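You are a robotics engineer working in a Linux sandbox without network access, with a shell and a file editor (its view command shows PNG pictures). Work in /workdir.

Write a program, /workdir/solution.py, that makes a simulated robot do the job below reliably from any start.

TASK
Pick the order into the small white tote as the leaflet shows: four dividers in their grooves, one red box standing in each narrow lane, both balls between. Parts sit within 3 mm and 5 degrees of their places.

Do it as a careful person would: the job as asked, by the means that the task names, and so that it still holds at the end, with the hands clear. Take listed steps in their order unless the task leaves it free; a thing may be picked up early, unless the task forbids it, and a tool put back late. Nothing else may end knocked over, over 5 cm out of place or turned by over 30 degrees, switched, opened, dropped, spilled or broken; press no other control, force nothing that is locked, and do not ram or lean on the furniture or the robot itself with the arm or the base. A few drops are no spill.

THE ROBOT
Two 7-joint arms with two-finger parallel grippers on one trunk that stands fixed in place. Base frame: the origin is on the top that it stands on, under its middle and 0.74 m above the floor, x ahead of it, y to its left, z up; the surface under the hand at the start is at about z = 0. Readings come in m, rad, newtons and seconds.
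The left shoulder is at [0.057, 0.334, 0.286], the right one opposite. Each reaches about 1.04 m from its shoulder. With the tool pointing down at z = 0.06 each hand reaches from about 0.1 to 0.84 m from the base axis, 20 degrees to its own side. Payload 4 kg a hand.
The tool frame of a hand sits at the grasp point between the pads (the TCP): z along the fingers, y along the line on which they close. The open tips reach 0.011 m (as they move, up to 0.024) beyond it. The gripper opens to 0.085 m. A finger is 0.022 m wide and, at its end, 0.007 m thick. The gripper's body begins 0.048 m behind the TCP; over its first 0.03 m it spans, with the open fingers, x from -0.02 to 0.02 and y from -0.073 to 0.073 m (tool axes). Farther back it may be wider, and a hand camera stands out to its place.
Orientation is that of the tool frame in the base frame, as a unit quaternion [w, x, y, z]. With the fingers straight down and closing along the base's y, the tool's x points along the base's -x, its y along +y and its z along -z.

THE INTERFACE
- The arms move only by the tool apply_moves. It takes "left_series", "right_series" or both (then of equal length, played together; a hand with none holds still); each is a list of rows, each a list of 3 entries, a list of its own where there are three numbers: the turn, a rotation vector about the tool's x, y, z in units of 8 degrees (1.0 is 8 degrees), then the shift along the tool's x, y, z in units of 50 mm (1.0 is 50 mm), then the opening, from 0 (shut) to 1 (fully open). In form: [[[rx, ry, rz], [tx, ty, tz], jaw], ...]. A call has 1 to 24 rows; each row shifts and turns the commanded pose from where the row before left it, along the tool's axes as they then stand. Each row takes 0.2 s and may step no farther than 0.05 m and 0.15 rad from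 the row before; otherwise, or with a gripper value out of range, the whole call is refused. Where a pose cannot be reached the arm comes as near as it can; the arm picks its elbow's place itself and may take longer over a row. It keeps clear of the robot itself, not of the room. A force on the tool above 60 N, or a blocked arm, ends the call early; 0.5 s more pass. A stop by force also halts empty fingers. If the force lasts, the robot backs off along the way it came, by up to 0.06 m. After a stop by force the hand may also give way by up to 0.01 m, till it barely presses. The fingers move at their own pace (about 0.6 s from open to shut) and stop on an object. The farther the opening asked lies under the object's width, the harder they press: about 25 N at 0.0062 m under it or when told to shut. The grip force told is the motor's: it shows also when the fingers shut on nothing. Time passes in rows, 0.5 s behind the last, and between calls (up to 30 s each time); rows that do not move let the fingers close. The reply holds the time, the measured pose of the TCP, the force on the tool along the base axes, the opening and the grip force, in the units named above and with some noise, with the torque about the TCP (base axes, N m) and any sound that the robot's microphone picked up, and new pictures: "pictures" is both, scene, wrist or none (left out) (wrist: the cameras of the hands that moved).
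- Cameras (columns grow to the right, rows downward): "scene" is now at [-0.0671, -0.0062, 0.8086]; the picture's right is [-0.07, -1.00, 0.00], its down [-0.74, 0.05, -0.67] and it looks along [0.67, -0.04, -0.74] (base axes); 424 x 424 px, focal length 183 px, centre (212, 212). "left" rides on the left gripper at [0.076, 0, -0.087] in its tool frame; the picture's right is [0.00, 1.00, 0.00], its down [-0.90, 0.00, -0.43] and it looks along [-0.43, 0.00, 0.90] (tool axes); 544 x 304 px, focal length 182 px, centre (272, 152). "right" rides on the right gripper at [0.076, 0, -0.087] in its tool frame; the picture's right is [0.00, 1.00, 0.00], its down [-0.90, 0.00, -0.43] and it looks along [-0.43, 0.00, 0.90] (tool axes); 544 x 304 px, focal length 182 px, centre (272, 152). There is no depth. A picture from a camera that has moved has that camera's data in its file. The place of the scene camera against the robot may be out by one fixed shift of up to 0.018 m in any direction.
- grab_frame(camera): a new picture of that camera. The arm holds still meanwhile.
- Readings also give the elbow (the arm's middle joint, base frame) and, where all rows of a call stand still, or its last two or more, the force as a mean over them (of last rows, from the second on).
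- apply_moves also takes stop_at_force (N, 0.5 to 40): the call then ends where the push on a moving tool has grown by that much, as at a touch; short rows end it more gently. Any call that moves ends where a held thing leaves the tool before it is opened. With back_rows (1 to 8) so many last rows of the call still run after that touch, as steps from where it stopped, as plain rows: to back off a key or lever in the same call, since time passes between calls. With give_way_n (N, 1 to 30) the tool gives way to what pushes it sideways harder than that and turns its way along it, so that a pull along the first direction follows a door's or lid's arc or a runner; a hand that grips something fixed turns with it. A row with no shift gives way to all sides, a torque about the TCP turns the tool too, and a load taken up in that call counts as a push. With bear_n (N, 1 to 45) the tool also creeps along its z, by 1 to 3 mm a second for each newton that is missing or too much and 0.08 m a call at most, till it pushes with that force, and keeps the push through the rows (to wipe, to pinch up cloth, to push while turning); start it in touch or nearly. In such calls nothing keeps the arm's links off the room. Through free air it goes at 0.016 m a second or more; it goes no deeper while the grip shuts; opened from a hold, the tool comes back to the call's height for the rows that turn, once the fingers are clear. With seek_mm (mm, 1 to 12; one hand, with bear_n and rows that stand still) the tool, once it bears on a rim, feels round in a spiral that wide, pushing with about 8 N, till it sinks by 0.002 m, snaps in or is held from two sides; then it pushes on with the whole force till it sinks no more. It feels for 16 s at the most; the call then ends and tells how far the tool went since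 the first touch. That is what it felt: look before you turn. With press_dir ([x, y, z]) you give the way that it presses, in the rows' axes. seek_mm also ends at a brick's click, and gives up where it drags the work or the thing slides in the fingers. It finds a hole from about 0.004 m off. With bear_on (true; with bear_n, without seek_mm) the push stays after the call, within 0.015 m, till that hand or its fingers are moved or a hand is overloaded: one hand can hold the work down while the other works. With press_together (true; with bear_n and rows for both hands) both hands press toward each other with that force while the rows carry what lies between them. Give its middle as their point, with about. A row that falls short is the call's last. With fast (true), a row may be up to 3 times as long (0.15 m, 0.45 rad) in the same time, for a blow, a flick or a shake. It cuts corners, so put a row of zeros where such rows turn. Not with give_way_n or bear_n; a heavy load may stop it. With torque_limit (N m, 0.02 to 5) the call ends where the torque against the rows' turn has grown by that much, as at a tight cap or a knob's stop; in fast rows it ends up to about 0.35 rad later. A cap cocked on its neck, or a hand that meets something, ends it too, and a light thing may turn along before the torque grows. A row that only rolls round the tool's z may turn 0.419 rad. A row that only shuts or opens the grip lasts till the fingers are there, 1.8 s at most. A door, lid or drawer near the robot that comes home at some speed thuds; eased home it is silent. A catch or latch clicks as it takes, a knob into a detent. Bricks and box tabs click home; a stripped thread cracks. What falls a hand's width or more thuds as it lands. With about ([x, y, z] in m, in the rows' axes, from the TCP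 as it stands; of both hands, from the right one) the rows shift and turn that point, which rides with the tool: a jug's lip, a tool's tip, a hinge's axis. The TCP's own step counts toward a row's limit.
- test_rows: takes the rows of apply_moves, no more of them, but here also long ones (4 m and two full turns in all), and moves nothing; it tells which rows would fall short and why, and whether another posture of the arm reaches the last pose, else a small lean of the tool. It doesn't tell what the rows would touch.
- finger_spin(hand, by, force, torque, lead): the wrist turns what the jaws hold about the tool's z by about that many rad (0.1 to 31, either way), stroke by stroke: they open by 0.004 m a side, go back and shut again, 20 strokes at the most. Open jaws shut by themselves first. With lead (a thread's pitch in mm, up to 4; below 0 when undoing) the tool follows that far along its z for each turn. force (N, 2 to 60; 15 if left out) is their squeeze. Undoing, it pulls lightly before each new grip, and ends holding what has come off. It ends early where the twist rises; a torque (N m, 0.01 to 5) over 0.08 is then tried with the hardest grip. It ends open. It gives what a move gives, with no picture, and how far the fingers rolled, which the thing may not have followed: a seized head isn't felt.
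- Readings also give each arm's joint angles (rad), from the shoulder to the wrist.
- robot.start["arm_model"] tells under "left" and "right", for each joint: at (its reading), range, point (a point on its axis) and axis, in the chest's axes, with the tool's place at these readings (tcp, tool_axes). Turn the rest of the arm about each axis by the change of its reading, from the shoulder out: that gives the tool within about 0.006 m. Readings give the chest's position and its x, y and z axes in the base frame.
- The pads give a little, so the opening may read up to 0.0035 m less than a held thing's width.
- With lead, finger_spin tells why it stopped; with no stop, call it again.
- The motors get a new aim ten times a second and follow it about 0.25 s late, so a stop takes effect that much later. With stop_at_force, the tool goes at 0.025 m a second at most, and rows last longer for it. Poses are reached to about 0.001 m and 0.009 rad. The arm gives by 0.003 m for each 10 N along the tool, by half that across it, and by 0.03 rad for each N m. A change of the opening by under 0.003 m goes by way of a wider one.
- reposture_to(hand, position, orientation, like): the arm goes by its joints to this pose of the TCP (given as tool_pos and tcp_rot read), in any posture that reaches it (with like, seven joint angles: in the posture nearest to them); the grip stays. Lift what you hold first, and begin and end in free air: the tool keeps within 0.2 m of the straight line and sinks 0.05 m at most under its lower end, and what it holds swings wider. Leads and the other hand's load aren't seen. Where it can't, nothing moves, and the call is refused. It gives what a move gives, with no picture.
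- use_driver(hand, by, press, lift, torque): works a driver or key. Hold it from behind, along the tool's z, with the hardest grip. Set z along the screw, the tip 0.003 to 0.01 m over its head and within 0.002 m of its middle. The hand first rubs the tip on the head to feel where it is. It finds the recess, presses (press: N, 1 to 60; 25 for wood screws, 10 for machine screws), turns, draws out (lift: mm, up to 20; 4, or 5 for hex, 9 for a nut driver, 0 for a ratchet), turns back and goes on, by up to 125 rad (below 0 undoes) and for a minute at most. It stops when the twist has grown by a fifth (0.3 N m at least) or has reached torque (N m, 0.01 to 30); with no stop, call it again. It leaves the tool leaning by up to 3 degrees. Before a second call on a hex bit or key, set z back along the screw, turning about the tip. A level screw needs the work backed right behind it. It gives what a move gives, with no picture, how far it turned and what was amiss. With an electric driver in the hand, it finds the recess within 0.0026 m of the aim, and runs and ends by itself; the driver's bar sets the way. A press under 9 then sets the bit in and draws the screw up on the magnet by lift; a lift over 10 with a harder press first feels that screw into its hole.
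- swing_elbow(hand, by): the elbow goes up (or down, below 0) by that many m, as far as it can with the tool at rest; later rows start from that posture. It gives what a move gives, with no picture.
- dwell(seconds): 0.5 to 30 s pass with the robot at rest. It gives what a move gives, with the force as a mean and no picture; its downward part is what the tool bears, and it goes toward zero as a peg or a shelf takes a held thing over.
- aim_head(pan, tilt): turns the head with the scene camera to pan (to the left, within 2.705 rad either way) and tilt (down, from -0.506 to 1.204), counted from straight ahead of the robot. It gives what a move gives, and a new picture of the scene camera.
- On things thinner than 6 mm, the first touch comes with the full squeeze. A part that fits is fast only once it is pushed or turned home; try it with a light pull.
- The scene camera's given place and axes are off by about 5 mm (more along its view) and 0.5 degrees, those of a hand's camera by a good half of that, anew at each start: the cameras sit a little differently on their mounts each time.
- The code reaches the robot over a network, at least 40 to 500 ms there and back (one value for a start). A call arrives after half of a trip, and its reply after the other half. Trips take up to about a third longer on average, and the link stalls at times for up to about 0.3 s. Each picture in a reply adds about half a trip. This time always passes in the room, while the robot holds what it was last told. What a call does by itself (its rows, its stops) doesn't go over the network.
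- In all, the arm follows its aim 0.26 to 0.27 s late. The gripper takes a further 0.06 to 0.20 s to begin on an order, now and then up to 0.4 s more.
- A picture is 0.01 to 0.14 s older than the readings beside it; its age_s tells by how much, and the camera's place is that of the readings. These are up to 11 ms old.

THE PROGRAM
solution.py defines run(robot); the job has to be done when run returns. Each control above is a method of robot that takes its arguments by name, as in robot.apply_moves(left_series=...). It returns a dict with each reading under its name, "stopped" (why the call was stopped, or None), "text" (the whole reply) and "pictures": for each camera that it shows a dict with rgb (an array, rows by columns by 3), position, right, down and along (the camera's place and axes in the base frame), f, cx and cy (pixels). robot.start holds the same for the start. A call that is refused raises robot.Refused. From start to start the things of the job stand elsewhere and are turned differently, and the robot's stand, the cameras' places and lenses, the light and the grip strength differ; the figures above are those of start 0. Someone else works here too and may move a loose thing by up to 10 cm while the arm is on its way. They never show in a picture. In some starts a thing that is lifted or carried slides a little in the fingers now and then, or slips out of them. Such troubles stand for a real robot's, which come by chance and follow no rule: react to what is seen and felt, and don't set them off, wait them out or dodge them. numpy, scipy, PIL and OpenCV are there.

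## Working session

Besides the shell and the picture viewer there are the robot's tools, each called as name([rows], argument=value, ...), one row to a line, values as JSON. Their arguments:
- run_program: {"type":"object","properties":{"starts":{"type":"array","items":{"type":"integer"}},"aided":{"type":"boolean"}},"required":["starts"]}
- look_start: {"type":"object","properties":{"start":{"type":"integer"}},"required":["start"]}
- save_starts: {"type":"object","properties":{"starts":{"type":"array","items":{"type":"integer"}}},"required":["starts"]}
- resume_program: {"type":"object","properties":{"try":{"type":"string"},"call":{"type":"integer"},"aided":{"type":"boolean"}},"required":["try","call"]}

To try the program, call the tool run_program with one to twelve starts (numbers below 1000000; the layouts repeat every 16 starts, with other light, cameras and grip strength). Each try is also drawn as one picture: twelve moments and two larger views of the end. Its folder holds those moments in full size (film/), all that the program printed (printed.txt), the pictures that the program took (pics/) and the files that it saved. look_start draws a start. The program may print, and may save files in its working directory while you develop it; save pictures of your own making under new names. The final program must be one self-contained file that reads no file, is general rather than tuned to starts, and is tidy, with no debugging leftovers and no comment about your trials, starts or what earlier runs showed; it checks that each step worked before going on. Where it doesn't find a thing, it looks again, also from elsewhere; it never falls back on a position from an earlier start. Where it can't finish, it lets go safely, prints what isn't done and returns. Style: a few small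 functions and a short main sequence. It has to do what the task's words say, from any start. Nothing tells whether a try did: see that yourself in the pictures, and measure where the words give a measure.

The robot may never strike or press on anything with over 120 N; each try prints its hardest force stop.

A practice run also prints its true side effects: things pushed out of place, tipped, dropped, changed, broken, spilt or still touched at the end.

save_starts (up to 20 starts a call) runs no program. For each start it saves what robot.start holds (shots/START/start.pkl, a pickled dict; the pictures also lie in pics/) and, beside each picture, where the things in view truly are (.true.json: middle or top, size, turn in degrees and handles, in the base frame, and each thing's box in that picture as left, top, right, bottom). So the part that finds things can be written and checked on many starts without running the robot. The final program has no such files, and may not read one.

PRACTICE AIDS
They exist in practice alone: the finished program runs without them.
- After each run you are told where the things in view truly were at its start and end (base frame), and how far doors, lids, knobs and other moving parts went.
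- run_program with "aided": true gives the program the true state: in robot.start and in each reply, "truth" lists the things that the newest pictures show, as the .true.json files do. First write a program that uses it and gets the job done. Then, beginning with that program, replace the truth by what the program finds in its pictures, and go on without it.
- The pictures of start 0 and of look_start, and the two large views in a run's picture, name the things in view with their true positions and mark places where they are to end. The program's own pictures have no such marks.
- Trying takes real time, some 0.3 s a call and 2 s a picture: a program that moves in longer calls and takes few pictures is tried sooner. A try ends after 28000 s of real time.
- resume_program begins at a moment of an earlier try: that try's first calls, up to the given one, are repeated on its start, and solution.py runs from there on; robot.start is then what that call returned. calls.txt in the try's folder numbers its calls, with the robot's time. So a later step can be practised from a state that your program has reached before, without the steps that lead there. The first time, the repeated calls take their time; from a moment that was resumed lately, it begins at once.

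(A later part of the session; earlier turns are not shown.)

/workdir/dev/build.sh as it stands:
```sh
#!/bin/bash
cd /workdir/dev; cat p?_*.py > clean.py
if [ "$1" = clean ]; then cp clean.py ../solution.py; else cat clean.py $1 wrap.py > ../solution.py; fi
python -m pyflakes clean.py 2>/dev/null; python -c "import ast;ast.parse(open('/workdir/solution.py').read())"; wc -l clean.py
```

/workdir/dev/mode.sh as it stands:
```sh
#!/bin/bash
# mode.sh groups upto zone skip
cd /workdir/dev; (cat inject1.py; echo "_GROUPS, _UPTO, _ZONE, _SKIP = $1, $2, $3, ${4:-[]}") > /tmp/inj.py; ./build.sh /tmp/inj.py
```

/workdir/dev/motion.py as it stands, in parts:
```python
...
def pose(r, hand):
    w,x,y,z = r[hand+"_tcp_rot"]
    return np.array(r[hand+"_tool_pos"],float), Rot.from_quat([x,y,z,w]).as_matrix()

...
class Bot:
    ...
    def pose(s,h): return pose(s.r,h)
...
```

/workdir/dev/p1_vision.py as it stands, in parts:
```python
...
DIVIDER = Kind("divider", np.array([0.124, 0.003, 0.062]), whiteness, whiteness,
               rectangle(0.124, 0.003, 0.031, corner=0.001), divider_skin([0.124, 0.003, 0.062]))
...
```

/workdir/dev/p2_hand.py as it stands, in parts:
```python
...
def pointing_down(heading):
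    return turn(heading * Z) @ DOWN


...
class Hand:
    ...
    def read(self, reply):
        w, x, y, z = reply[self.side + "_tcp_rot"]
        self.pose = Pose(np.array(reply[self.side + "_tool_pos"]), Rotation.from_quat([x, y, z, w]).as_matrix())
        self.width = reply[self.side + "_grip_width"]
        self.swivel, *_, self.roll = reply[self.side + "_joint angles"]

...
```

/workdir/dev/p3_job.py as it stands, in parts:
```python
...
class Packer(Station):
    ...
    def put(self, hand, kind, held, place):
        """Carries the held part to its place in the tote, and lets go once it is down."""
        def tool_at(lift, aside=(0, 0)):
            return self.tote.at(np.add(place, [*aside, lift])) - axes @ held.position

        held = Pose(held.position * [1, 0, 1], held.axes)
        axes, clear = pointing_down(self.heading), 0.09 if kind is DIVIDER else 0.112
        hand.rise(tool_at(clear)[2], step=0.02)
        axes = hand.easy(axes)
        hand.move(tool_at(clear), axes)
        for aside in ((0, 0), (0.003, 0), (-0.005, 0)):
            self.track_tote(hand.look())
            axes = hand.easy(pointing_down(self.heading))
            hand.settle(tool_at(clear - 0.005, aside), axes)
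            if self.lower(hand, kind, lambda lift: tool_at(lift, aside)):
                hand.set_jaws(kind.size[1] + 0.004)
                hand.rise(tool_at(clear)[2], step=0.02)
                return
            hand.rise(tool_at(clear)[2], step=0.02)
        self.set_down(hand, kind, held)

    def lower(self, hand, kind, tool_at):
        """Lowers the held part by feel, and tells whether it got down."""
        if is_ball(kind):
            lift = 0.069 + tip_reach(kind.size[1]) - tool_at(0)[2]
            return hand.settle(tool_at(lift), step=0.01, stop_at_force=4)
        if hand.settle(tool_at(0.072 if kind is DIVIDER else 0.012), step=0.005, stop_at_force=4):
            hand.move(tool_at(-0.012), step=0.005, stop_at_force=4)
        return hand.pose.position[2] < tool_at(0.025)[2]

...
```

run_program(starts=[17,26,27,29,22,25], aided=true)

```text
start 17: the program ran to its end; ended at 446 s after 274 calls; force stops 0; side effects: none; picture: runs/020_start17/film.png
truly, at the start (base frame, m): short divider middle [0.44, 0.309, 0.036], turned 90.0 degrees; short divider middle [0.44, 0.351, 0.036], turned 90.0 degrees; short divider middle [0.44, 0.399, 0.036], turned 90.0 degrees; short divider middle [0.44, 0.441, 0.036], turned 90.0 degrees; small red box middle [0.475, -0.272, 0.05], turned -180.0 degrees; small red box middle [0.475, -0.217, 0.05], turned -180.0 degrees; small red box middle [0.475, -0.162, 0.05], turned -180.0 degrees; small red box middle [0.475, -0.107, 0.05], turned -180.0 degrees; toy football middle [0.595, 0.32, 0.029], turned 100.0 degrees; toy ball middle [0.595, 0.41, 0.029], turned 100.0 degrees; small order tote middle [0.475, 0.1, 0.038], turned 90.0 degrees; leaflet middle [0.197, -0.021, 0.133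], turned 100.0 degrees
truly, at the end (base frame, m): short divider middle [0.474, 0.168, 0.036], turned 90.0 degrees; short divider middle [0.474, 0.028, 0.036], turned 90.0 degrees; short divider middle [0.474, 0.133, 0.036], turned 90.0 degrees; short divider middle [0.475, 0.063, 0.036], turned 90.0 degrees; small red box middle [0.475, -0.272, 0.05], turned -180.0 degrees; small red box middle [0.475, -0.217, 0.05], turned -180.0 degrees; small red box middle [0.475, -0.162, 0.05], turned -180.0 degrees; small red box middle [0.475, -0.107, 0.05], turned -180.0 degrees; toy football middle [0.595, 0.32, 0.029], turned 100.0 degrees; toy ball middle [0.595, 0.41, 0.029], turned 100.0 degrees
 439.9 EV D D D DROP149 SLIP(put) fallen drag fallen over D elbow 0.48
 443.5 END d0 d0 d0 d1 r[1, -283, 0] r[1, -228, 0] r[1, -173, 0] r[1, -118, 0] f[92, 222, -1] p[150, 312, -1]

start 26: the program ran to its end; ended at 469 s after 273 calls; force stops 0; side effects: none; picture: runs/020_start26/film.png
truly, at the start (base frame, m): short divider middle [0.44, 0.309, 0.036], turned 90.0 degrees; short divider middle [0.44, 0.351, 0.036], turned 90.0 degrees; short divider middle [0.44, 0.399, 0.036], turned 90.0 degrees; short divider middle [0.44, 0.441, 0.036], turned 90.0 degrees; small red box middle [0.475, -0.272, 0.05], turned -180.0 degrees; small red box middle [0.475, -0.217, 0.05], turned -180.0 degrees; small red box middle [0.475, -0.162, 0.05], turned -180.0 degrees; small red box middle [0.475, -0.107, 0.05], turned -180.0 degrees; toy football middle [0.595, 0.32, 0.029], turned 100.0 degrees; toy ball middle [0.595, 0.41, 0.029], turned 100.0 degrees; small order tote middle [0.475, 0.1, 0.038], turned 90.0 degrees; leaflet middle [0.197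, -0.012, 0.133], turned 102.0 degrees
truly, at the end (base frame, m): short divider middle [0.475, 0.17, 0.036], turned 90.0 degrees; short divider middle [0.475, 0.03, 0.036], turned 90.0 degrees; short divider middle [0.476, 0.135, 0.036], turned 90.0 degrees; short divider middle [0.476, 0.065, 0.036], turned 90.0 degrees; small red box middle [0.475, -0.272, 0.05], turned -180.0 degrees; small red box middle [0.475, -0.217, 0.05], turned -180.0 degrees; small red box middle [0.475, -0.162, 0.05], turned -180.0 degrees; small red box middle [0.475, -0.107, 0.05], turned -180.0 degrees; toy football middle [0.595, 0.32, 0.029], turned 100.0 degrees; toy ball middle [0.595, 0.41, 0.029], turned 100.0 degrees
 460.7 EV D D D DROP182 SLIP(put) fallen drag fallen over D elbow 0.51
 465.1 END d0 d0 d1 d1 r[1, -284, 0] r[1, -229, 0] r[0, -174, 0] r[0, -119, 0] f[91, 220, -1] p[148, 310, -1]

start 27: the program ran to its end; ended at 791 s after 446 calls; force stops 0; side effects: none; picture: runs/020_start27/film.png
truly, at the start (base frame, m): short divider middle [0.44, 0.209, 0.036], turned 90.0 degrees; short divider middle [0.44, 0.251, 0.036], turned 90.0 degrees; short divider middle [0.44, 0.299, 0.036], turned 90.0 degrees; short divider middle [0.44, 0.341, 0.036], turned 90.0 degrees; small red box middle [0.475, -0.372, 0.05], turned -180.0 degrees; small red box middle [0.475, -0.317, 0.05], turned -180.0 degrees; small red box middle [0.475, -0.262, 0.05], turned -180.0 degrees; small red box middle [0.475, -0.207, 0.05], turned -180.0 degrees; toy football middle [0.595, 0.22, 0.029], turned 100.0 degrees; toy ball middle [0.595, 0.31, 0.029], turned 100.0 degrees; leaflet middle [0.212, 0.048, 0.133], turned 85.0 degrees; small order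 tote middle [0.475, 0.0, 0.038], turned 90.0 degrees
truly, at the end (base frame, m): short divider middle [0.474, 0.035, 0.036], turned -90.0 degrees; short divider middle [0.473, 0.07, 0.036], turned 90.0 degrees; short divider middle [0.474, -0.035, 0.036], turned -90.0 degrees; short divider middle [0.472, -0.071, 0.036], turned 90.0 degrees; small red box middle [0.475, -0.372, 0.05], turned -180.0 degrees; small red box middle [0.475, -0.317, 0.05], turned -180.0 degrees; small red box middle [0.475, -0.262, 0.05], turned -180.0 degrees; small red box middle [0.475, -0.207, 0.05], turned -180.0 degrees; toy football middle [0.595, 0.22, 0.029], turned 100.0 degrees; toy ball middle [0.595, 0.31, 0.029], turned 100.0 degrees
 783.0 EV DROP206 SLIP(put) D bench tool SLIP(set_down) SLIP(put) D fallen drag fallen over tool miss SLIP(hand_over) fallen over D fallen over D elbow 0.39
 787.2 END d1 d0 d1 d1 r[3, -284, 0] r[3, -229, 0] r[3, -174, 0] r[2, -119, 0] f[92, 220, -1] p[150, 310, -1]

start 29: the program ran to its end; ended at 607 s after 273 calls; force stops 0; side effects: none; picture: runs/020_start29/film.png
truly, at the start (base frame, m): short divider middle [0.44, 0.109, 0.036], turned 90.0 degrees; short divider middle [0.44, 0.151, 0.036], turned 90.0 degrees; short divider middle [0.44, 0.199, 0.036], turned 90.0 degrees; short divider middle [0.44, 0.241, 0.036], turned 90.0 degrees; small red box middle [0.475, -0.472, 0.05], turned -180.0 degrees; small red box middle [0.475, -0.417, 0.05], turned -180.0 degrees; small red box middle [0.475, -0.362, 0.05], turned -180.0 degrees; small red box middle [0.475, -0.307, 0.05], turned -180.0 degrees; toy football middle [0.595, 0.12, 0.029], turned 100.0 degrees; toy ball middle [0.595, 0.21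, 0.029], turned 100.0 degrees; leaflet middle [0.224, 0.022, 0.133], turned 89.0 degrees; small order tote middle [0.475, -0.1, 0.038], turned 90.0 degrees
truly, at the end (base frame, m): short divider middle [0.476, -0.03, 0.036], turned 90.0 degrees; short divider middle [0.475, -0.17, 0.036], turned 90.0 degrees; short divider middle [0.475, -0.065, 0.036], turned 89.0 degrees; short divider middle [0.476, -0.135, 0.036], turned 90.0 degrees; small red box middle [0.475, -0.472, 0.05], turned -180.0 degrees; small red box middle [0.475, -0.417, 0.05], turned -180.0 degrees; small red box middle [0.475, -0.362, 0.05], turned -180.0 degrees; small red box middle [0.475, -0.307, 0.05], turned -180.0 degrees; toy football middle [0.595, 0.12, 0.029], turned 100.0 degrees; toy ball middle [0.595, 0.21, 0.029], turned 100.0 degrees
 597.3 EV D D D DROP183 SLIP(put) fallen drag fallen over D elbow 0.39
 602.4 END d0 d1 d1 d0 r[1, -285, 0] r[0, -230, 0] r[0, -175, 0] r[0, -120, 0] f[89, 221, -1] p[147, 311, -1]

start 22: the program ran to its end; ended at 513 s after 321 calls; force stops 0; side effects: none; picture: runs/020_start22/film.png
truly, at the start (base frame, m): short divider middle [0.53, 0.402, 0.036], turned 45.0 degrees; short divider middle [0.559, 0.432, 0.036], turned 45.0 degrees; short divider middle [0.594, 0.466, 0.036], turned 45.0 degrees; short divider middle [0.623, 0.495, 0.036], turned 45.0 degrees; small red box middle [0.143, -0.034, 0.05], turned 135.0 degrees; small red box middle [0.182, 0.005, 0.05], turned 135.0 degrees; small red box middle [0.221, 0.044, 0.05], turned 135.0 degrees; small red box middle [0.26, 0.083, 0.05], turned 135.0 degrees; toy football middle [0.647, 0.3, 0.029], turned 55.0 degrees; toy ball middle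 [0.711, 0.364, 0.029], turned 55.0 degrees; small order tote middle [0.407, 0.23, 0.038], turned 45.0 degrees; leaflet middle [0.246, 0.54, 0.133], turned 42.0 degrees
truly, at the end (base frame, m): short divider middle [0.454, 0.278, 0.036], turned 45.0 degrees; short divider middle [0.355, 0.18, 0.036], turned 45.0 degrees; short divider middle [0.379, 0.205, 0.036], turned 45.0 degrees; short divider middle [0.429, 0.253, 0.036], turned 45.0 degrees; small red box middle [0.143, -0.034, 0.05], turned 135.0 degrees; small red box middle [0.182, 0.005, 0.05], turned 135.0 degrees; small red box middle [0.221, 0.044, 0.05], turned 135.0 degrees; small red box middle [0.26, 0.083, 0.05], turned 135.0 degrees; toy football middle [0.647, 0.3, 0.029], turned 55.0 degrees; toy ball middle [0.711, 0.364, 0.029], turned 55.0 degrees; leaflet middle [0.246, 0.54, 0.133], turned 42.0 degrees; small order tote middle [0.404, 0.229, 0.038], turned 45.0 degrees
 508.0 EV D D DROP177 SLIP(put) D fallen miss drag fallen drag fallen over D elbow 0.48
 511.3 END d0 d1 d1 d1 r[3, -283, 0] r[2, -228, 0] r[2, -173, 0] r[2, -118, 0] f[92, 222, -1] p[150, 313, -1]

start 25: the program ran to its end; ended at 454 s after 269 calls; force stops 0; side effects: none; picture: runs/020_start25/film.png
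truly, at the start (base frame, m): short divider middle [0.44, 0.309, 0.036], turned 90.0 degrees; short divider middle [0.44, 0.351, 0.036], turned 90.0 degrees; short divider middle [0.44, 0.399, 0.036], turned 90.0 degrees; short divider middle [0.44, 0.441, 0.036], turned 90.0 degrees; small red box middle [0.475, -0.273, 0.05], turned 180.0 degrees; small red box middle [0.475, -0.218, 0.05], turned 180.0 degrees; small red box middle [0.475, -0.163, 0.05], turned 180.0 degrees; small red box middle [0.475, -0.108, 0.05], turned 180.0 degrees; toy football middle [0.595, 0.32, 0.029], turned 100.0 degrees; toy ball middle [0.595, 0.41, 0.029], turned 100.0 degrees; leaflet middle [0.215, -0.021, 0.133], turned 108.0 degrees; small order tote middle [0.475, 0.1, 0.038], turned 90.0 degrees
truly, at the end (base frame, m): short divider middle [0.476, 0.169, 0.036], turned 90.0 degrees; short divider middle [0.476, 0.029, 0.036], turned 90.0 degrees; short divider middle [0.475, 0.064, 0.036], turned 90.0 degrees; short divider middle [0.476, 0.134, 0.036], turned 90.0 degrees; small red box middle [0.475, -0.273, 0.05], turned 180.0 degrees; small red box middle [0.475, -0.218, 0.05], turned 180.0 degrees; small red box middle [0.475, -0.163, 0.05], turned 180.0 degrees; small red box middle [0.475, -0.108, 0.05], turned 180.0 degrees; toy football middle [0.595, 0.32, 0.029], turned 100.0 degrees; toy ball middle [0.595, 0.41, 0.029], turned 100.0 degrees
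 446.1 EV D D DROP182 SLIP(put) D fallen drag fallen over D elbow 0.51
 450.4 END d0 d0 d1 d0 r[0, -285, 0] r[0, -230, 0] r[0, -175, 0] r[0, -120, 0] f[89, 221, -1] p[147, 311, -1]
```

```bash
cd /workdir; grep -nE "> |SLIP|DROP|search|left the" runs/020_start27/log.txt | cut -c1-170 | head -90
```

```text
2:   0.0 > pack #0 divider 0.07
27:  49.6 > take #28
36:  60.7 > put #36 left divider
38:  62.3 DROP 0.20656430412182258
40:  63.7 SLIP
54:  80.8 search divider 0.04 at [-28.8  99.9  79.9] up [-0.23, 0.51, -0.83] err [ 22.2 -53.   77.9] yaw -37.7 tilt 90 room (0.045, 0.1, 0.095) 10s
64: 104.2 > take #63
73: 115.4 > put #71 left divider
88: 129.9 > sits #82 divider
89: 129.9 > pack #82 divider -0.07
93: 134.0 > take #85
104: 146.5 > put #95 left divider
136: 179.1 > set_down #120 left divider
139: 188.7    TEXT stopped in row 15 (left hand): the held thing left the tool; the commanded pose is now the measured one
141: 188.7 SLIP
142: 188.7 SLIP
171: 236.1 search divider 0.05 at [ 6.8 98.9 87.9] up [0.68, 0.14, -0.72] err [ 6.3 28.6 51.9] yaw 39.3 tilt 0 room (0.045, 0.1, 0.095) 10s
181: 258.2 > take #164
187: 266.6 > put #169 left divider
210: 295.5 > sits #188 divider
211: 295.5 > pack #188 divider 0.035
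227: 323.5 search divider 0.27 at [-46.5 189.6  52.6] up [0.31, -0.18, 0.93] err [ 2.1 37.5 50.6] yaw -25.7 tilt 90 room (0.14, 0.15, 0.03) 11s
235: 343.5 search divider 1.11 at [-48.7 152.5   4.4] up [-0.02, -1.0, -0.03] err [-0.1  0.5  2.4] yaw 0.8 tilt 90 room (0.06, 0.06, 0.03) 11s
236: 343.5 > fetch_fallen #217 left divider
237: 343.5 > choose #217 left
239: 343.5 > drag_clear #217 left
264: 408.0 search divider 1.52 at [134.9 151.6   3.9] up [-0.01, -1.0, -0.02] err [ 0.5 -1.2  1.9] yaw -0.3 tilt 90 room (0.14, 0.15, 0.03) 11s
272: 428.2 search divider 1.55 at [134.4 152.6   2.5] up [-0.01, -1.0, -0.01] err [ 0.1 -0.2  0.5] yaw -0.8 tilt 90 room (0.06, 0.06, 0.03) 11s
273: 428.2 > fetch_fallen #255 left divider
274: 428.2 > choose #255 left
278: 444.0 > take #257
288: 460.0 > hand_over #266 left
295: 469.7 > take #272
299: 476.4    TEXT stopped in row 5 (left hand): the held thing left the tool; the commanded pose is now the measured one
308: 488.9 SLIP
322: 511.0 search divider 0.00 at [ 11.  -78.8  66. ] up [0.59, 0.01, 0.8] err [11.8 -8.  30. ] yaw 34.6 tilt 0 room (0.045, 0.1, 0.095) 10s
340: 551.1 search divider 1.59 at [165.8  88.8   6.2] up [0.59, 0.8, -0.07] err [-0.6  0.8  2.2] yaw -36.5 tilt 91 room (0.14, 0.15, 0.03) 10s
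348: 570.1 search divider 1.64 at [165.8  88.8   6.3] up [0.59, 0.8, -0.04] err [-0.5  0.8  2.3] yaw -36.6 tilt 91 room (0.06, 0.06, 0.03) 10s
351: 586.4 > fetch_fallen #331 left divider
352: 586.4 > choose #331 left
354: 586.4 > take #331
362: 600.4 > hand_over #338 left
369: 613.6 > take #344
379: 632.0 > put #354 right divider
398: 655.3 > sits #369 divider
399: 655.3 > pack #369 divider -0.035
414: 676.9 search divider 1.58 at [175.1  21.1   3.4] up [-0.01, 1.0, -0.06] err [-0.7  0.9  1.4] yaw 0.1 tilt 90 room (0.14, 0.15, 0.03) 11s
422: 696.1 search divider 1.61 at [175.2  20.7   4.4] up [-0.01, 1.0, -0.03] err [-0.6  0.5  2.4] yaw 0.0 tilt 90 room (0.06, 0.06, 0.03) 11s
423: 696.1 > fetch_fallen #397 left divider
424: 696.1 > choose #397 left
428: 712.1 > take #399
438: 729.7 > hand_over #408 left
445: 743.5 > take #415
457: 762.5 > put #427 right divider
474: 778.3 > sits #440 divider
477: 783.0 EV DROP206 SLIP(put) D bench tool SLIP(set_down) SLIP(put) D fallen drag fallen over tool miss SLIP(hand_over) fallen over D fallen over D elbow 0.39
```

```bash
cd /workdir; sed -n 89,143p runs/020_start27/log.txt | cut -c1-170; echo ...; sed -n 274,308p runs/020_start27/log.txt | cut -c1-200
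```

```text
 129.9 > pack #82 divider -0.07
 132.9    #83 l [-56.5 300.4 180. ] err [-0.5 -1.3 -0.2] w 6.9 j7 0.02 F [-0.9 -0.6 -0.1]  
 134.0    pic 16 left
 134.0 fit divider [439.4 300.8  36. ] -0.12 seen 0.93 moved [ 0.  -0.7  0. ] err [-0.6  1.8  0. ] yaw -0.1 tilt 3
 134.0 > take #85
 135.4    #86 l [-57.  299.2 179.9] err [ 0.   0.  -0.1] w 23.2 j7 0.02 F [ 0.4  0.3 -0.9]  
 136.4    #87 l [-37.5 299.8 150. ] err [0.7 0.  0.1] w 23.2 j7 0.06 F [ 0.8  0.7 -0.3]  
 138.6    #88 l [-37.5 299.8 110. ] err [0.9 0.4 0.5] w 23.2 j7 0.10 F [ 0.4 -0.9 -0.5] 5 
 139.5    #89 l [-37.5 299.8 110. ] err [-0.8 -0.4 -0.4] w 23.2 j7 0.10 F [-0.9  1.   0.3] 5 
 140.3    #90 l [-37.5 299.8 110. ] err [0.4 0.4 0.6] w 23.2 j7 0.10 F [ 0.1 -0.4  0.9] 5 
 143.0    #91 l [-37.5 299.8  59.9] err [-1.2 -0.6 -1. ] w 23.2 j7 0.14 F [0.  0.2 0.6] 4 
 143.8    #92 l [-37.5 299.8  59.9] err [1.  0.4 0.5] w 23.2 j7 0.14 F [ 0.1 -0.1  0.7] 4 
 144.6    #93 l [-37.5 299.8  59.9] err [-0.4 -0.8  0.2] w 23.2 j7 0.14 F [-0.2 -0.1  0.5] 4 
 145.4    #94 l [-37.5 299.8  59.9] err [-0.2  0.3  0.3] w 23.2 j7 0.14 F [-0.8  1.4  0.1] 4 
 146.5    #95 l [-37.7 300.1  60.2] err [-0.2 -2.3 -0.2] w 3.3 j7 0.14 F [ 0.6 -3.9 -0.3]  
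 146.5 > put #95 left divider
 148.1    #96 l [-37.9 297.8 150. ] err [0.1 3.2 0.1] w 3.3 j7 0.07 F [ 0.2  0.2 -0.5]  
 151.5    #97 l [ -0.4 -70.  150. ] err [-0.7 -0.1  0.7] w 3.3 j7 -0.65 F [-0.2  0.3 -0.4]  
 151.5    pic 17 left
 151.5 fit tote [475.5  -0.1   0. ] -0.30 seen 0.79 moved [ 0.3 -0.9  0. ] err [ 0.5 -0.1  0. ] yaw -0.3 tilt 0
 152.6    #99 l [ -0.4 -70.  145. ] err [ 0.9  0.4 -0.4] w 3.3 j7 -0.65 F [ 0.3  0.6 -0.4]  
 153.5    #100 l [ -0.4 -70.  145. ] err [-0.7 -0.5 -0.4] w 3.3 j7 -0.65 F [-0.2  0.1  0.1]  
 154.4    #101 l [ -0.4 -70.  145. ] err [0.7 0.4 0.6] w 3.3 j7 -0.65 F [-0.7  0.1 -0.4]  
 155.3    #102 l [ -0.4 -70.  145. ] err [-0.5  0.4 -0.9] w 3.3 j7 -0.65 F [0.4 0.9 0.2]  
 156.5    #103 l [ -0.4 -70.  132. ] err [-0.2 -0.4 -0.3] w 3.3 j7 -0.65 F [0.3 0.2 0.6] 4 
 159.4    TEXT touch
 159.4    #104 l [ -0.4 -70.   48. ] err [ 0.9 -0.1 37.9] w 3.3 j7 -0.64 F [-0.5 -0.5  0.3] 4 
 161.7    #105 l [  0.5 -70.1 150. ] err [-0.9  0.  -0.4] w 3.3 j7 -0.66 F [ 0.4  0.3 -0.7]  
 161.7    pic 18 left
 161.7 fit tote [475.5  -0.2   0. ] -0.27 seen 0.77 moved [ 0.1 -0.1  0. ] err [ 0.5 -0.2  0. ] yaw -0.3 tilt 0
 162.8    #107 l [  2.6 -70.  145. ] err [-0.8 -0.5  0.2] w 3.3 j7 -0.65 F [-0.6 -0.3 -0.4]  
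 163.6    #108 l [  2.6 -70.  145. ] err [ 0.   0.3 -0.2] w 3.3 j7 -0.65 F [-1.8 -0.2 -0.2]  
 164.8    #109 l [  2.6 -70.  132. ] err [-0.1  0.3 -0.7] w 3.3 j7 -0.65 F [-0.4  0.  -0.4] 4 
 165.6    #110 l [  2.6 -70.  132. ] err [ 0.  -0.8  0.6] w 3.3 j7 -0.65 F [-2.7  0.2  1. ] 4 
 166.4    #111 l [  2.6 -70.  132. ] err [-0.1  0.2 -0.6] w 3.3 j7 -0.65 F [-1.4  0.5 -0.7] 4 
 169.3    TEXT touch
 169.3    #112 l [  2.6 -70.   48. ] err [-0.1 -0.1 37.9] w 3.3 j7 -0.64 F [-2.2  0.4  0.6] 4 
 170.8    #113 l [  2.5 -70.1 150. ] err [0.3 0.3 1. ] w 3.3 j7 -0.66 F [-2.   0.3 -0.8]  
 170.8    pic 19 left
 170.8 fit tote [477.   -0.2   0. ] -0.17 seen 0.73 moved [1.5 0.  0. ] err [ 0.  -0.2  0. ] yaw -0.2 tilt 0
 171.9    #115 l [ -5.4 -70.  145. ] err [ 1.1  0.2 -0.8] w 3.3 j7 -0.67 F [ 0.9 -0.4 -0.7]  
 172.7    #116 l [ -5.4 -70.  145. ] err [ 0.4  0.2 -0.1] w 3.3 j7 -0.67 F [ 1.7  0.3 -0.8]  
 174.0    #117 l [ -5.4 -70.  132. ] err [ 0.2 -0.4  0.7] w 3.3 j7 -0.67 F [3.4 0.3 0.9] 4 
 174.8    #118 l [ -5.4 -70.  132. ] err [ 0.2 -0.4  0.4] w 3.3 j7 -0.67 F [3.  0.4 1.2] 4 
 177.7    TEXT touch
 177.7    #119 l [ -5.4 -70.   48. ] err [ 0.2  0.3 37.9] w 3.3 j7 -0.66 F [3.  0.5 0.3] 4 
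 179.1    #120 l [ -5.2 -69.7 150. ] err [-0.5 -0.4  0.3] w 3.3 j7 -0.67 F [ 2.9 -0.4 -0.8]  
 179.1 > set_down #120 left divider
 180.3    #121 l [ -5.7 -70.1 235. ] err [-2.1 -1.   0.6] w 3.3 j7 -0.69 F [ 0.1  0.1 -0.8]  
 182.0    #122 l [162.5   4.  240. ] err [1.  0.2 0. ] w 3.3 j7 -0.46 F [-0.1 -0.6 -1.1]  
 188.7    TEXT stopped in row 15 (left hand): the held thing left the tool; the commanded pose is now the measured one
 188.7    #123 l [169.6  -0.   95. ] err [0.4 0.8 0.5] w 0.0 j7 -0.44 F [ 1.2  0.  -0.1] 5 
 188.7 SLIP
 188.7 SLIP
 189.9    #124 l [170.    0.8 200. ] err [-1.   0.6 -0.6] w 0.0 j7 -0.46 F [-0.5  0.8  0. ]  
...
 428.2 > choose #255 left
 428.2    grasp (array([182.4, 151.9,   0. ]), [0.0, 0.0, -1.0], 0.076, np.float64(0.062), 'part at', array([-48. ,   2.6,   0. ]))
 440.8    #256 l [ 69.7 142.1 310. ] err [-1.1 -1.6 -0.3] w 85.2 j7 -0.37 F [-0.8 -0.2 -0.6]  
 444.0    #257 l [-22.3 449.  350. ] err [ 1.3  0.6 -2. ] w 85.2 j7 0.34 F [0. 0. 0.]  
 444.0 > take #257
 445.8    #258 l [-21.  449.6 348. ] err [-0.9  1.  -0.3] w 76.3 j7 0.34 F [0.6 0.5 0.2]  
 448.6    #259 l [182.4 151.9 150. ] err [-0.8 -1.4  1.5] w 76.3 j7 -0.24 F [0.3 1.  0.3]  
 450.9    #260 l [182.4 151.9 110. ] err [ 0.3  0.5 -0.5] w 76.3 j7 -0.23 F [-0.9  0.3  0.2] 5 
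 455.2    #261 l [182.4 151.9  17.6] err [ 0.7 -0.6  0.6] w 76.3 j7 -0.23 F [ 0.6 -0.8  0.7] 4 
 456.1    #262 l [182.4 151.9  17.6] err [0.7 0.6 0.3] w 76.3 j7 -0.22 F [ 0. -1.  0.] 4 
 456.9    #263 l [182.4 151.9  17.6] err [-0.6 -0.7 -0.7] w 76.3 j7 -0.23 F [0.3 0.3 0.5] 4 
 457.7    #264 l [182.4 151.9  17.6] err [0.6 0.4 0.7] w 76.3 j7 -0.22 F [-0.6 -0.4 -0.1] 4 
 458.9    #265 l [183.  152.4  18.3] err [0.1 0.  0.6] w 62.0 j7 -0.23 F [0.  0.6 2.6]  
 460.0    #266 l [183.2 152.4  48.9] err [-0.5  0.  -1. ] w 62.0 j7 -0.23 F [ 0.1 -0.3  0.1]  
 460.0 > hand_over #266 left
 462.2    #267 l [182.7 152.4 200. ] err [-0.1  0.7 -0.8] w 62.0 j7 -0.24 F [-0.3  0.4 -0.1]  
 464.2    #268 l [198.7  12.  210.2] err [ 0.6 -0.1  1.2] w 62.0 j7 0.15 F [0.2 0.3 0.2]  
 465.1    #269 r [ -20.8 -451.2  349.2] err [0.  0.4 0.1] w 85.1 j7 0.28 F [ 0.1 -0.6  0.3]  
 468.6    #270 r [131.  -94.6 310.3] err [-3.   0.4 -0.7] w 85.1 j7 0.03 F [ 0.2  0.1 -0.5]  
 469.7    pic 49 right
 469.7 fit divider [623.1  -2.  199.1] -178.56 seen 0.68 moved [-0.3 -2.2 -1.9] err [0.1 1.  1.1] yaw -1.6 tilt 39
 469.7 > take #272
 472.1    #273 r [128.  -94.3 309.6] err [-0.1  0.9 -0.3] w 23.5 j7 0.03 F [ 0.3  0.1 -1.2]  
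 473.1    #274 r [140.1 -49.4 254.1] err [-0.5  0.3  1.4] w 23.5 j7 0.06 F [-0.2 -0.1  0.1]  
 474.0    #275 r [140.1 -49.4 254.1] err [ 0.5 -0.4  0.4] w 22.9 j7 0.06 F [ 0.7 -0.7  0.1] 5 
 476.4    TEXT stopped in row 5 (left hand): the held thing left the tool; the commanded pose is now the measured one
 476.4    #276 r [140.2 -20.2 219.9] err [-0.8 -5.3  6.5] w 23.6 j7 0.07 F [ 0.6  0.  -0.5] 4 
 477.2    #277 r [139.4 -25.6 226.6] err [ 0.1  0.2 -0.3] w 23.6 j7 0.07 F [0.8 0.3 0. ]  
 478.4    #278 r [139.5 -25.5 226.3] err [0. 0. 0.] w 0.0 j7 0.07 F [-0.5 -1.   0.3]  
 479.6    #279 r [139.5 -25.5 226.3] err [0. 0. 0.] w 23.1 j7 0.07 F [ 0.  -1.  -0.1]  
 480.9    #280 r [139.6 -54.8 260.5] err [-0.3 -0.5 -0.3] w 23.1 j7 0.07 F [-0.2  0.1 -0.1]  
 481.9    #281 r [139.4 -55.3 310. ] err [-0.5  0.   0.7] w 23.1 j7 -0.02 F [ 0.   0.4 -0.3]  
 485.5    #282 r [ -23.3 -451.   350. ] err [ 2.1  0.8 -0.7] w 23.1 j7 0.28 F [-0.2 -0.5  0. ]  
 488.9    #283 l [170.  -0. 200.] err [-0.6 -1.   0. ] w 50.6 j7 -1.97 F [ 0.3  0.4 -0.5]  
 488.9 SLIP
```

```bash
cd /workdir/dev; python - <<'E'
s=open('p3_job.py').read()
s=s.replace("axes, clear = pointing_down(self.heading), 0.09 if kind is DIVIDER else 0.112","axes, clear = pointing_down(self.heading), 0.112")
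s=s.replace("return hand.pose.position[2] < tool_at(0.025)[2]","return hand.pose.position[2] < tool_at(0.04)[2]")
open('p3_job.py','w').write(s)
E
./mode.sh "[(4,8)]" 10 "(0.13,0.3)"
```

```text
961 clean.py
```

run_program(starts=[40,41,42,43,44,45,46,47], aided=true)

```text
start 40: the program ran to its end; ended at 1070 s after 637 calls; force stops 0; side effects: none; picture: runs/021_start40/film.png
truly, at the start (base frame, m): short divider middle [0.44, 0.209, 0.036], turned 90.0 degrees; short divider middle [0.44, 0.251, 0.036], turned 90.0 degrees; short divider middle [0.44, 0.299, 0.036], turned 90.0 degrees; short divider middle [0.44, 0.341, 0.036], turned 90.0 degrees; small red box middle [0.475, -0.372, 0.05], turned -180.0 degrees; small red box middle [0.475, -0.317, 0.05], turned -180.0 degrees; small red box middle [0.475, -0.262, 0.05], turned -180.0 degrees; small red box middle [0.475, -0.207, 0.05], turned -180.0 degrees; toy football middle [0.595, 0.22, 0.029], turned 100.0 degrees; toy ball middle [0.595, 0.31, 0.029], turned 100.0 degrees; small order tote middle [0.475, 0.0, 0.038], turned 90.0 degrees; leaflet middle [0.208, 0.033, 0.133], turned 97.0 degrees
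truly, at the end (base frame, m): short divider middle [0.476, 0.073, 0.036], turned 90.0 degrees; short divider middle [0.476, -0.067, 0.036], turned 90.0 degrees; short divider middle [0.475, 0.038, 0.036], turned 90.0 degrees; short divider middle [0.476, -0.033, 0.036], turned 90.0 degrees; small red box middle [0.475, -0.049, 0.05], turned -179.0 degrees; small red box middle [0.476, 0.056, 0.05], turned -180.0 degrees; small red box middle [0.66, 0.02, 0.01], turned -15.0 degrees; small red box middle [0.476, 0.092, 0.05], turned -180.0 degrees; toy football middle [0.504, 0.002, 0.03], turned 97.0 degrees; toy ball middle [0.446, 0.004, 0.03], turned 100.0 degrees
1061.1 EV D D D D R DROP-221 SLIP(put) R R fallen miss fallen miss fallen tool miss fallen miss reach fallen bench fallen FAILED( box cannot be reached) off[1, 2, 0] roll F P elbow 0.39
1066.2 END d2 d1 d1 d1 r2 r2 r[185, -35, -40] r[1, 2, 0] f0 p2

start 41: the program ran to its end; ended at 916 s after 449 calls; force stops 0; side effects: none; picture: runs/021_start41/film.png
truly, at the start (base frame, m): short divider middle [0.44, 0.309, 0.036], turned 90.0 degrees; short divider middle [0.44, 0.351, 0.036], turned 90.0 degrees; short divider middle [0.44, 0.399, 0.036], turned 90.0 degrees; short divider middle [0.44, 0.441, 0.036], turned 90.0 degrees; small red box middle [0.475, -0.273, 0.05], turned 180.0 degrees; small red box middle [0.475, -0.218, 0.05], turned 180.0 degrees; small red box middle [0.475, -0.163, 0.05], turned 180.0 degrees; small red box middle [0.475, -0.108, 0.05], turned 180.0 degrees; toy football middle [0.595, 0.32, 0.029], turned 100.0 degrees; toy ball middle [0.595, 0.41, 0.029], turned 100.0 degrees; leaflet middle [0.215, -0.021, 0.133], turned 108.0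 degrees; small order tote middle [0.475, 0.1, 0.038], turned 90.0 degrees
truly, at the end (base frame, m): short divider middle [0.475, 0.171, 0.036], turned 90.0 degrees; short divider middle [0.475, 0.032, 0.036], turned 90.0 degrees; short divider middle [0.475, 0.136, 0.036], turned 90.0 degrees; short divider middle [0.475, 0.066, 0.036], turned 90.0 degrees; small red box middle [0.476, 0.05, 0.05], turned 180.0 degrees; small red box middle [0.475, 0.154, 0.05], turned 180.0 degrees; small red box middle [0.476, 0.189, 0.05], turned 180.0 degrees; small red box middle [0.477, -0.055, 0.043], turned 180.0 degrees; toy football middle [0.505, 0.1, 0.03], turned 101.0 degrees; toy ball middle [0.446, 0.101, 0.03], turned 100.0 degrees
 907.6 EV D D D D DROP-163 SLIP(put) R R R fallen reach miss reach fallen miss fallen FAILED( box cannot be reached) F P elbow 0.41
 912.6 END d1 d1 d1 d1 r2 r1 r1 r[4, -69, -7] f2 p1

start 42: the program ran to its end; ended at 657 s after 413 calls; force stops 0; side effects: none; picture: runs/021_start42/film.png
truly, at the start (base frame, m): short divider middle [0.44, 0.309, 0.036], turned 90.0 degrees; short divider middle [0.44, 0.351, 0.036], turned 90.0 degrees; short divider middle [0.44, 0.399, 0.036], turned 90.0 degrees; short divider middle [0.44, 0.441, 0.036], turned 90.0 degrees; small red box middle [0.475, -0.273, 0.05], turned 180.0 degrees; small red box middle [0.475, -0.218, 0.05], turned 180.0 degrees; small red box middle [0.475, -0.163, 0.05], turned 180.0 degrees; small red box middle [0.475, -0.108, 0.05], turned 180.0 degrees; toy football middle [0.595, 0.32, 0.029], turned 100.0 degrees; toy ball middle [0.595, 0.41, 0.029], turned 100.0 degrees; leaflet middle [0.197, -0.012, 0.133], turned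 102.0 degrees; small order tote middle [0.475, 0.1, 0.038], turned 90.0 degrees
truly, at the end (base frame, m): short divider middle [0.475, 0.168, 0.036], turned 90.0 degrees; short divider middle [0.475, 0.028, 0.036], turned 90.0 degrees; short divider middle [0.474, 0.132, 0.036], turned 90.0 degrees; short divider middle [0.476, 0.063, 0.036], turned 90.0 degrees; small red box middle [0.475, 0.011, 0.05], turned -180.0 degrees; small red box middle [0.476, 0.046, 0.05], turned -180.0 degrees; small red box middle [0.474, 0.149, 0.05], turned -180.0 degrees; small red box middle [0.475, 0.186, 0.05], turned 180.0 degrees; toy football middle [0.504, 0.097, 0.03], turned 101.0 degrees; toy ball middle [0.446, 0.097, 0.03], turned 100.0 degrees
 649.4 EV D D D D R R R DROP-295 SLIP(put) R F P elbow 0.52
 653.7 END d0 d0 d1 d1 r1 r1 r2 r1 f1 p1

start 43: the program ran to its end; ended at 703 s after 437 calls; force stops 0; side effects: none; picture: runs/021_start43/film.png
truly, at the start (base frame, m): short divider middle [0.44, 0.209, 0.036], turned 90.0 degrees; short divider middle [0.44, 0.251, 0.036], turned 90.0 degrees; short divider middle [0.44, 0.299, 0.036], turned 90.0 degrees; short divider middle [0.44, 0.341, 0.036], turned 90.0 degrees; small red box middle [0.475, -0.372, 0.05], turned -180.0 degrees; small red box middle [0.475, -0.317, 0.05], turned -180.0 degrees; small red box middle [0.475, -0.262, 0.05], turned -180.0 degrees; small red box middle [0.475, -0.207, 0.05], turned -180.0 degrees; toy football middle [0.595, 0.22, 0.029], turned 100.0 degrees; toy ball middle [0.595, 0.31, 0.029], turned 100.0 degrees; small order tote middle [0.475, 0.0, 0.038], turned 90.0 degrees; leaflet middle [0.212, 0.048, 0.133], turned 85.0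 degrees
truly, at the end (base frame, m): short divider middle [0.477, 0.07, 0.036], turned 90.0 degrees; short divider middle [0.476, -0.071, 0.036], turned 90.0 degrees; short divider middle [0.477, 0.035, 0.036], turned 90.0 degrees; short divider middle [0.476, -0.035, 0.036], turned 90.0 degrees; small red box middle [0.476, -0.053, 0.05], turned 180.0 degrees; small red box middle [0.476, -0.169, 0.026], turned -180.0 degrees; small red box middle [0.477, 0.053, 0.05], turned 180.0 degrees; small red box middle [0.476, 0.088, 0.05], turned -180.0 degrees; toy football middle [0.505, -0.001, 0.03], turned 100.0 degrees; toy ball middle [0.446, -0.001, 0.03], turned 100.0 degrees
 694.7 EV D D D D R R DROP-149 SLIP(put) off[-1, 2, 0] R fallen FAILED( box cannot be reached) F P elbow 0.55
 699.5 END d1 d1 d1 d0 r1 r[0, -81, -24] r1 r1 f1 p1

start 44: the program ran to its end; ended at 1102 s after 798 calls; force stops 0; side effects: none; picture: runs/021_start44/film.png
truly, at the start (base frame, m): short divider middle [0.44, 0.209, 0.036], turned 90.0 degrees; short divider middle [0.44, 0.251, 0.036], turned 90.0 degrees; short divider middle [0.44, 0.299, 0.036], turned 90.0 degrees; short divider middle [0.44, 0.341, 0.036], turned 90.0 degrees; small red box middle [0.475, -0.373, 0.05], turned 180.0 degrees; small red box middle [0.475, -0.318, 0.05], turned 180.0 degrees; small red box middle [0.475, -0.263, 0.05], turned 180.0 degrees; small red box middle [0.475, -0.208, 0.05], turned 180.0 degrees; toy football middle [0.595, 0.22, 0.029], turned 100.0 degrees; toy ball middle [0.595, 0.31, 0.029], turned 100.0 degrees; small order tote middle [0.475, 0.0, 0.038], turned 90.0 degrees; leaflet middle [0.202, -0.014, 0.133], turned 79.0 degrees
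truly, at the end (base frame, m): short divider middle [0.476, 0.07, 0.036], turned 90.0 degrees; short divider middle [0.477, -0.07, 0.036], turned 90.0 degrees; short divider middle [0.475, 0.035, 0.036], turned 90.0 degrees; short divider middle [0.476, -0.035, 0.036], turned 90.0 degrees; small red box middle [0.475, -0.373, 0.05], turned 180.0 degrees; small red box middle [0.476, -0.328, 0.051], turned 180.0 degrees; small red box middle [0.475, -0.267, 0.038], turned 180.0 degrees; small red box middle [0.477, 0.087, 0.05], turned -180.0 degrees; toy football middle [0.506, -0.001, 0.03], turned 98.0 degrees; toy ball middle [0.446, -0.001, 0.03], turned 100.0 degrees
1093.0 EV D D D D R DROP-262 SLIP(put) miss miss miss miss miss miss miss miss miss FAILED(me to sit at its place) miss miss miss miss miss miss miss miss miss miss FAILED(me to sit at its place) miss miss miss miss miss miss miss miss miss miss FAILED(me to sit at its place) off[2, 0, 0] roll F P elbow 0.55
1097.9 END d0 d1 d1 d0 r[0, -286, 0] r[1, -240, 1] r[0, -180, -12] r1 f1 p1

start 45: the program ran to its end; ended at 1622 s after 807 calls; force stops 0; side effects: none; picture: runs/021_start45/film.png
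truly, at the start (base frame, m): short divider middle [0.44, 0.109, 0.036], turned 90.0 degrees; short divider middle [0.44, 0.151, 0.036], turned 90.0 degrees; short divider middle [0.44, 0.199, 0.036], turned 90.0 degrees; short divider middle [0.44, 0.241, 0.036], turned 90.0 degrees; small red box middle [0.475, -0.472, 0.05], turned -180.0 degrees; small red box middle [0.475, -0.417, 0.05], turned -180.0 degrees; small red box middle [0.475, -0.362, 0.05], turned -180.0 degrees; small red box middle [0.475, -0.307, 0.05], turned -180.0 degrees; toy football middle [0.595, 0.12, 0.029], turned 100.0 degrees; toy ball middle [0.595, 0.21, 0.029], turned 100.0 degrees; small order tote middle [0.475, -0.1, 0.038], turned 90.0 degrees; leaflet middle [0.224, 0.022, 0.133], turned 89.0 degrees
truly, at the end (base frame, m): short divider middle [0.474, -0.17, 0.036], turned 90.0 degrees; short divider middle [0.475, -0.065, 0.036], turned 90.0 degrees; short divider middle [0.476, -0.135, 0.036], turned 90.0 degrees; small red box middle [0.476, -0.152, 0.05], turned 180.0 degrees; small red box middle [0.475, -0.048, 0.05], turned -180.0 degrees; small red box middle [0.475, -0.012, 0.05], turned 180.0 degrees; small red box middle [0.476, -0.342, 0.034], turned 180.0 degrees; toy football middle [0.504, -0.101, 0.03], turned 96.0 degrees; toy ball middle [0.445, -0.1, 0.03], turned 101.0 degrees
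1612.8 EV D D D tool SLIP(put) fallen drag fallen over D DROP-192 SLIP(put) R R R fallen bench tool SLIP(set_down) tool off[1, 5, 0] miss fallen reach reach reach miss reach fallen reach reach miss reach fallen reach reach miss reach fallen reach reach miss reach fallen reach reach miss reach fallen reach miss reach fallen reach reach miss reach fallen reach reach miss FAILED(me to sit at its place) reach off[2, 1, 0] roll F P elbow 0.39
1617.7 END d1 d1 d0 d1 r1 r1 r1 r[2, -154, -16] f1 p1

start 46: the program ran to its end; ended at 736 s after 483 calls; force stops 0; side effects: none; picture: runs/021_start46/film.png
truly, at the start (base frame, m): short divider middle [0.44, 0.309, 0.036], turned 90.0 degrees; short divider middle [0.44, 0.351, 0.036], turned 90.0 degrees; short divider middle [0.44, 0.399, 0.036], turned 90.0 degrees; short divider middle [0.44, 0.441, 0.036], turned 90.0 degrees; small red box middle [0.475, -0.273, 0.05], turned 180.0 degrees; small red box middle [0.475, -0.218, 0.05], turned 180.0 degrees; small red box middle [0.475, -0.163, 0.05], turned 180.0 degrees; small red box middle [0.475, -0.108, 0.05], turned 180.0 degrees; toy football middle [0.595, 0.32, 0.029], turned 100.0 degrees; toy ball middle [0.595, 0.41, 0.029], turned 100.0 degrees; leaflet middle [0.214, 0.011, 0.133], turned 85.0 degrees; small order tote middle [0.475, 0.1, 0.038], turned 90.0 degrees
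truly, at the end (base frame, m): short divider middle [0.478, 0.171, 0.036], turned 90.0 degrees; short divider middle [0.478, 0.031, 0.036], turned 90.0 degrees; short divider middle [0.477, 0.136, 0.036], turned 90.0 degrees; short divider middle [0.478, 0.065, 0.036], turned 90.0 degrees; small red box middle [0.477, 0.013, 0.05], turned 180.0 degrees; small red box middle [0.477, 0.047, 0.05], turned -180.0 degrees; small red box middle [0.477, 0.154, 0.05], turned -180.0 degrees; small red box middle [0.477, 0.187, 0.05], turned -180.0 degrees; toy football middle [0.506, 0.1, 0.03], turned 100.0 degrees; toy ball middle [0.449, 0.101, 0.03], turned 100.0 degrees
 728.4 EV D D D D R DROP-150 SLIP(put) off[-3, -1, 0] miss off[-4, 0, 0] miss off[-3, 0, 0] miss off[-3, -1, 0] R R R F P elbow 0.53
 732.8 END d1 d2 d1 d1 r1 r1 r2 r1 f0 p1

start 47: the program ran to its end; ended at 837 s after 486 calls; force stops 0; side effects: none; picture: runs/021_start47/film.png
truly, at the start (base frame, m): short divider middle [0.44, 0.109, 0.036], turned 90.0 degrees; short divider middle [0.44, 0.151, 0.036], turned 90.0 degrees; short divider middle [0.44, 0.199, 0.036], turned 90.0 degrees; short divider middle [0.44, 0.241, 0.036], turned 90.0 degrees; small red box middle [0.475, -0.473, 0.05], turned 180.0 degrees; small red box middle [0.475, -0.418, 0.05], turned 180.0 degrees; small red box middle [0.475, -0.363, 0.05], turned 180.0 degrees; small red box middle [0.475, -0.308, 0.05], turned 180.0 degrees; toy football middle [0.595, 0.12, 0.029], turned 100.0 degrees; toy ball middle [0.595, 0.21, 0.029], turned 100.0 degrees; leaflet middle [0.208, 0.03, 0.133], turned 80.0 degrees; small order tote middle [0.475, -0.1, 0.038], turned 90.0 degrees
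truly, at the end (base frame, m): short divider middle [0.473, -0.03, 0.036], turned 90.0 degrees; short divider middle [0.473, -0.171, 0.036], turned 90.0 degrees; short divider middle [0.473, -0.066, 0.036], turned 90.0 degrees; short divider middle [0.473, -0.136, 0.036], turned 90.0 degrees; small red box middle [0.474, -0.152, 0.05], turned 180.0 degrees; small red box middle [0.645, -0.124, 0.01], turned 180.0 degrees; small red box middle [0.473, -0.048, 0.05], turned -180.0 degrees; small red box middle [0.475, -0.013, 0.05], turned 180.0 degrees; toy football middle [0.504, -0.101, 0.03], turned 99.0 degrees; toy ball middle [0.445, -0.1, 0.03], turned 100.0 degrees
 828.7 EV D D D D R R SLIP(put) tool DROP-256 SLIP(put) R fallen bench fallen FAILED( box cannot be reached) F P elbow 0.52
 833.1 END d2 d1 d1 d1 r2 r[171, 30, -40] r1 r1 f1 p1
```

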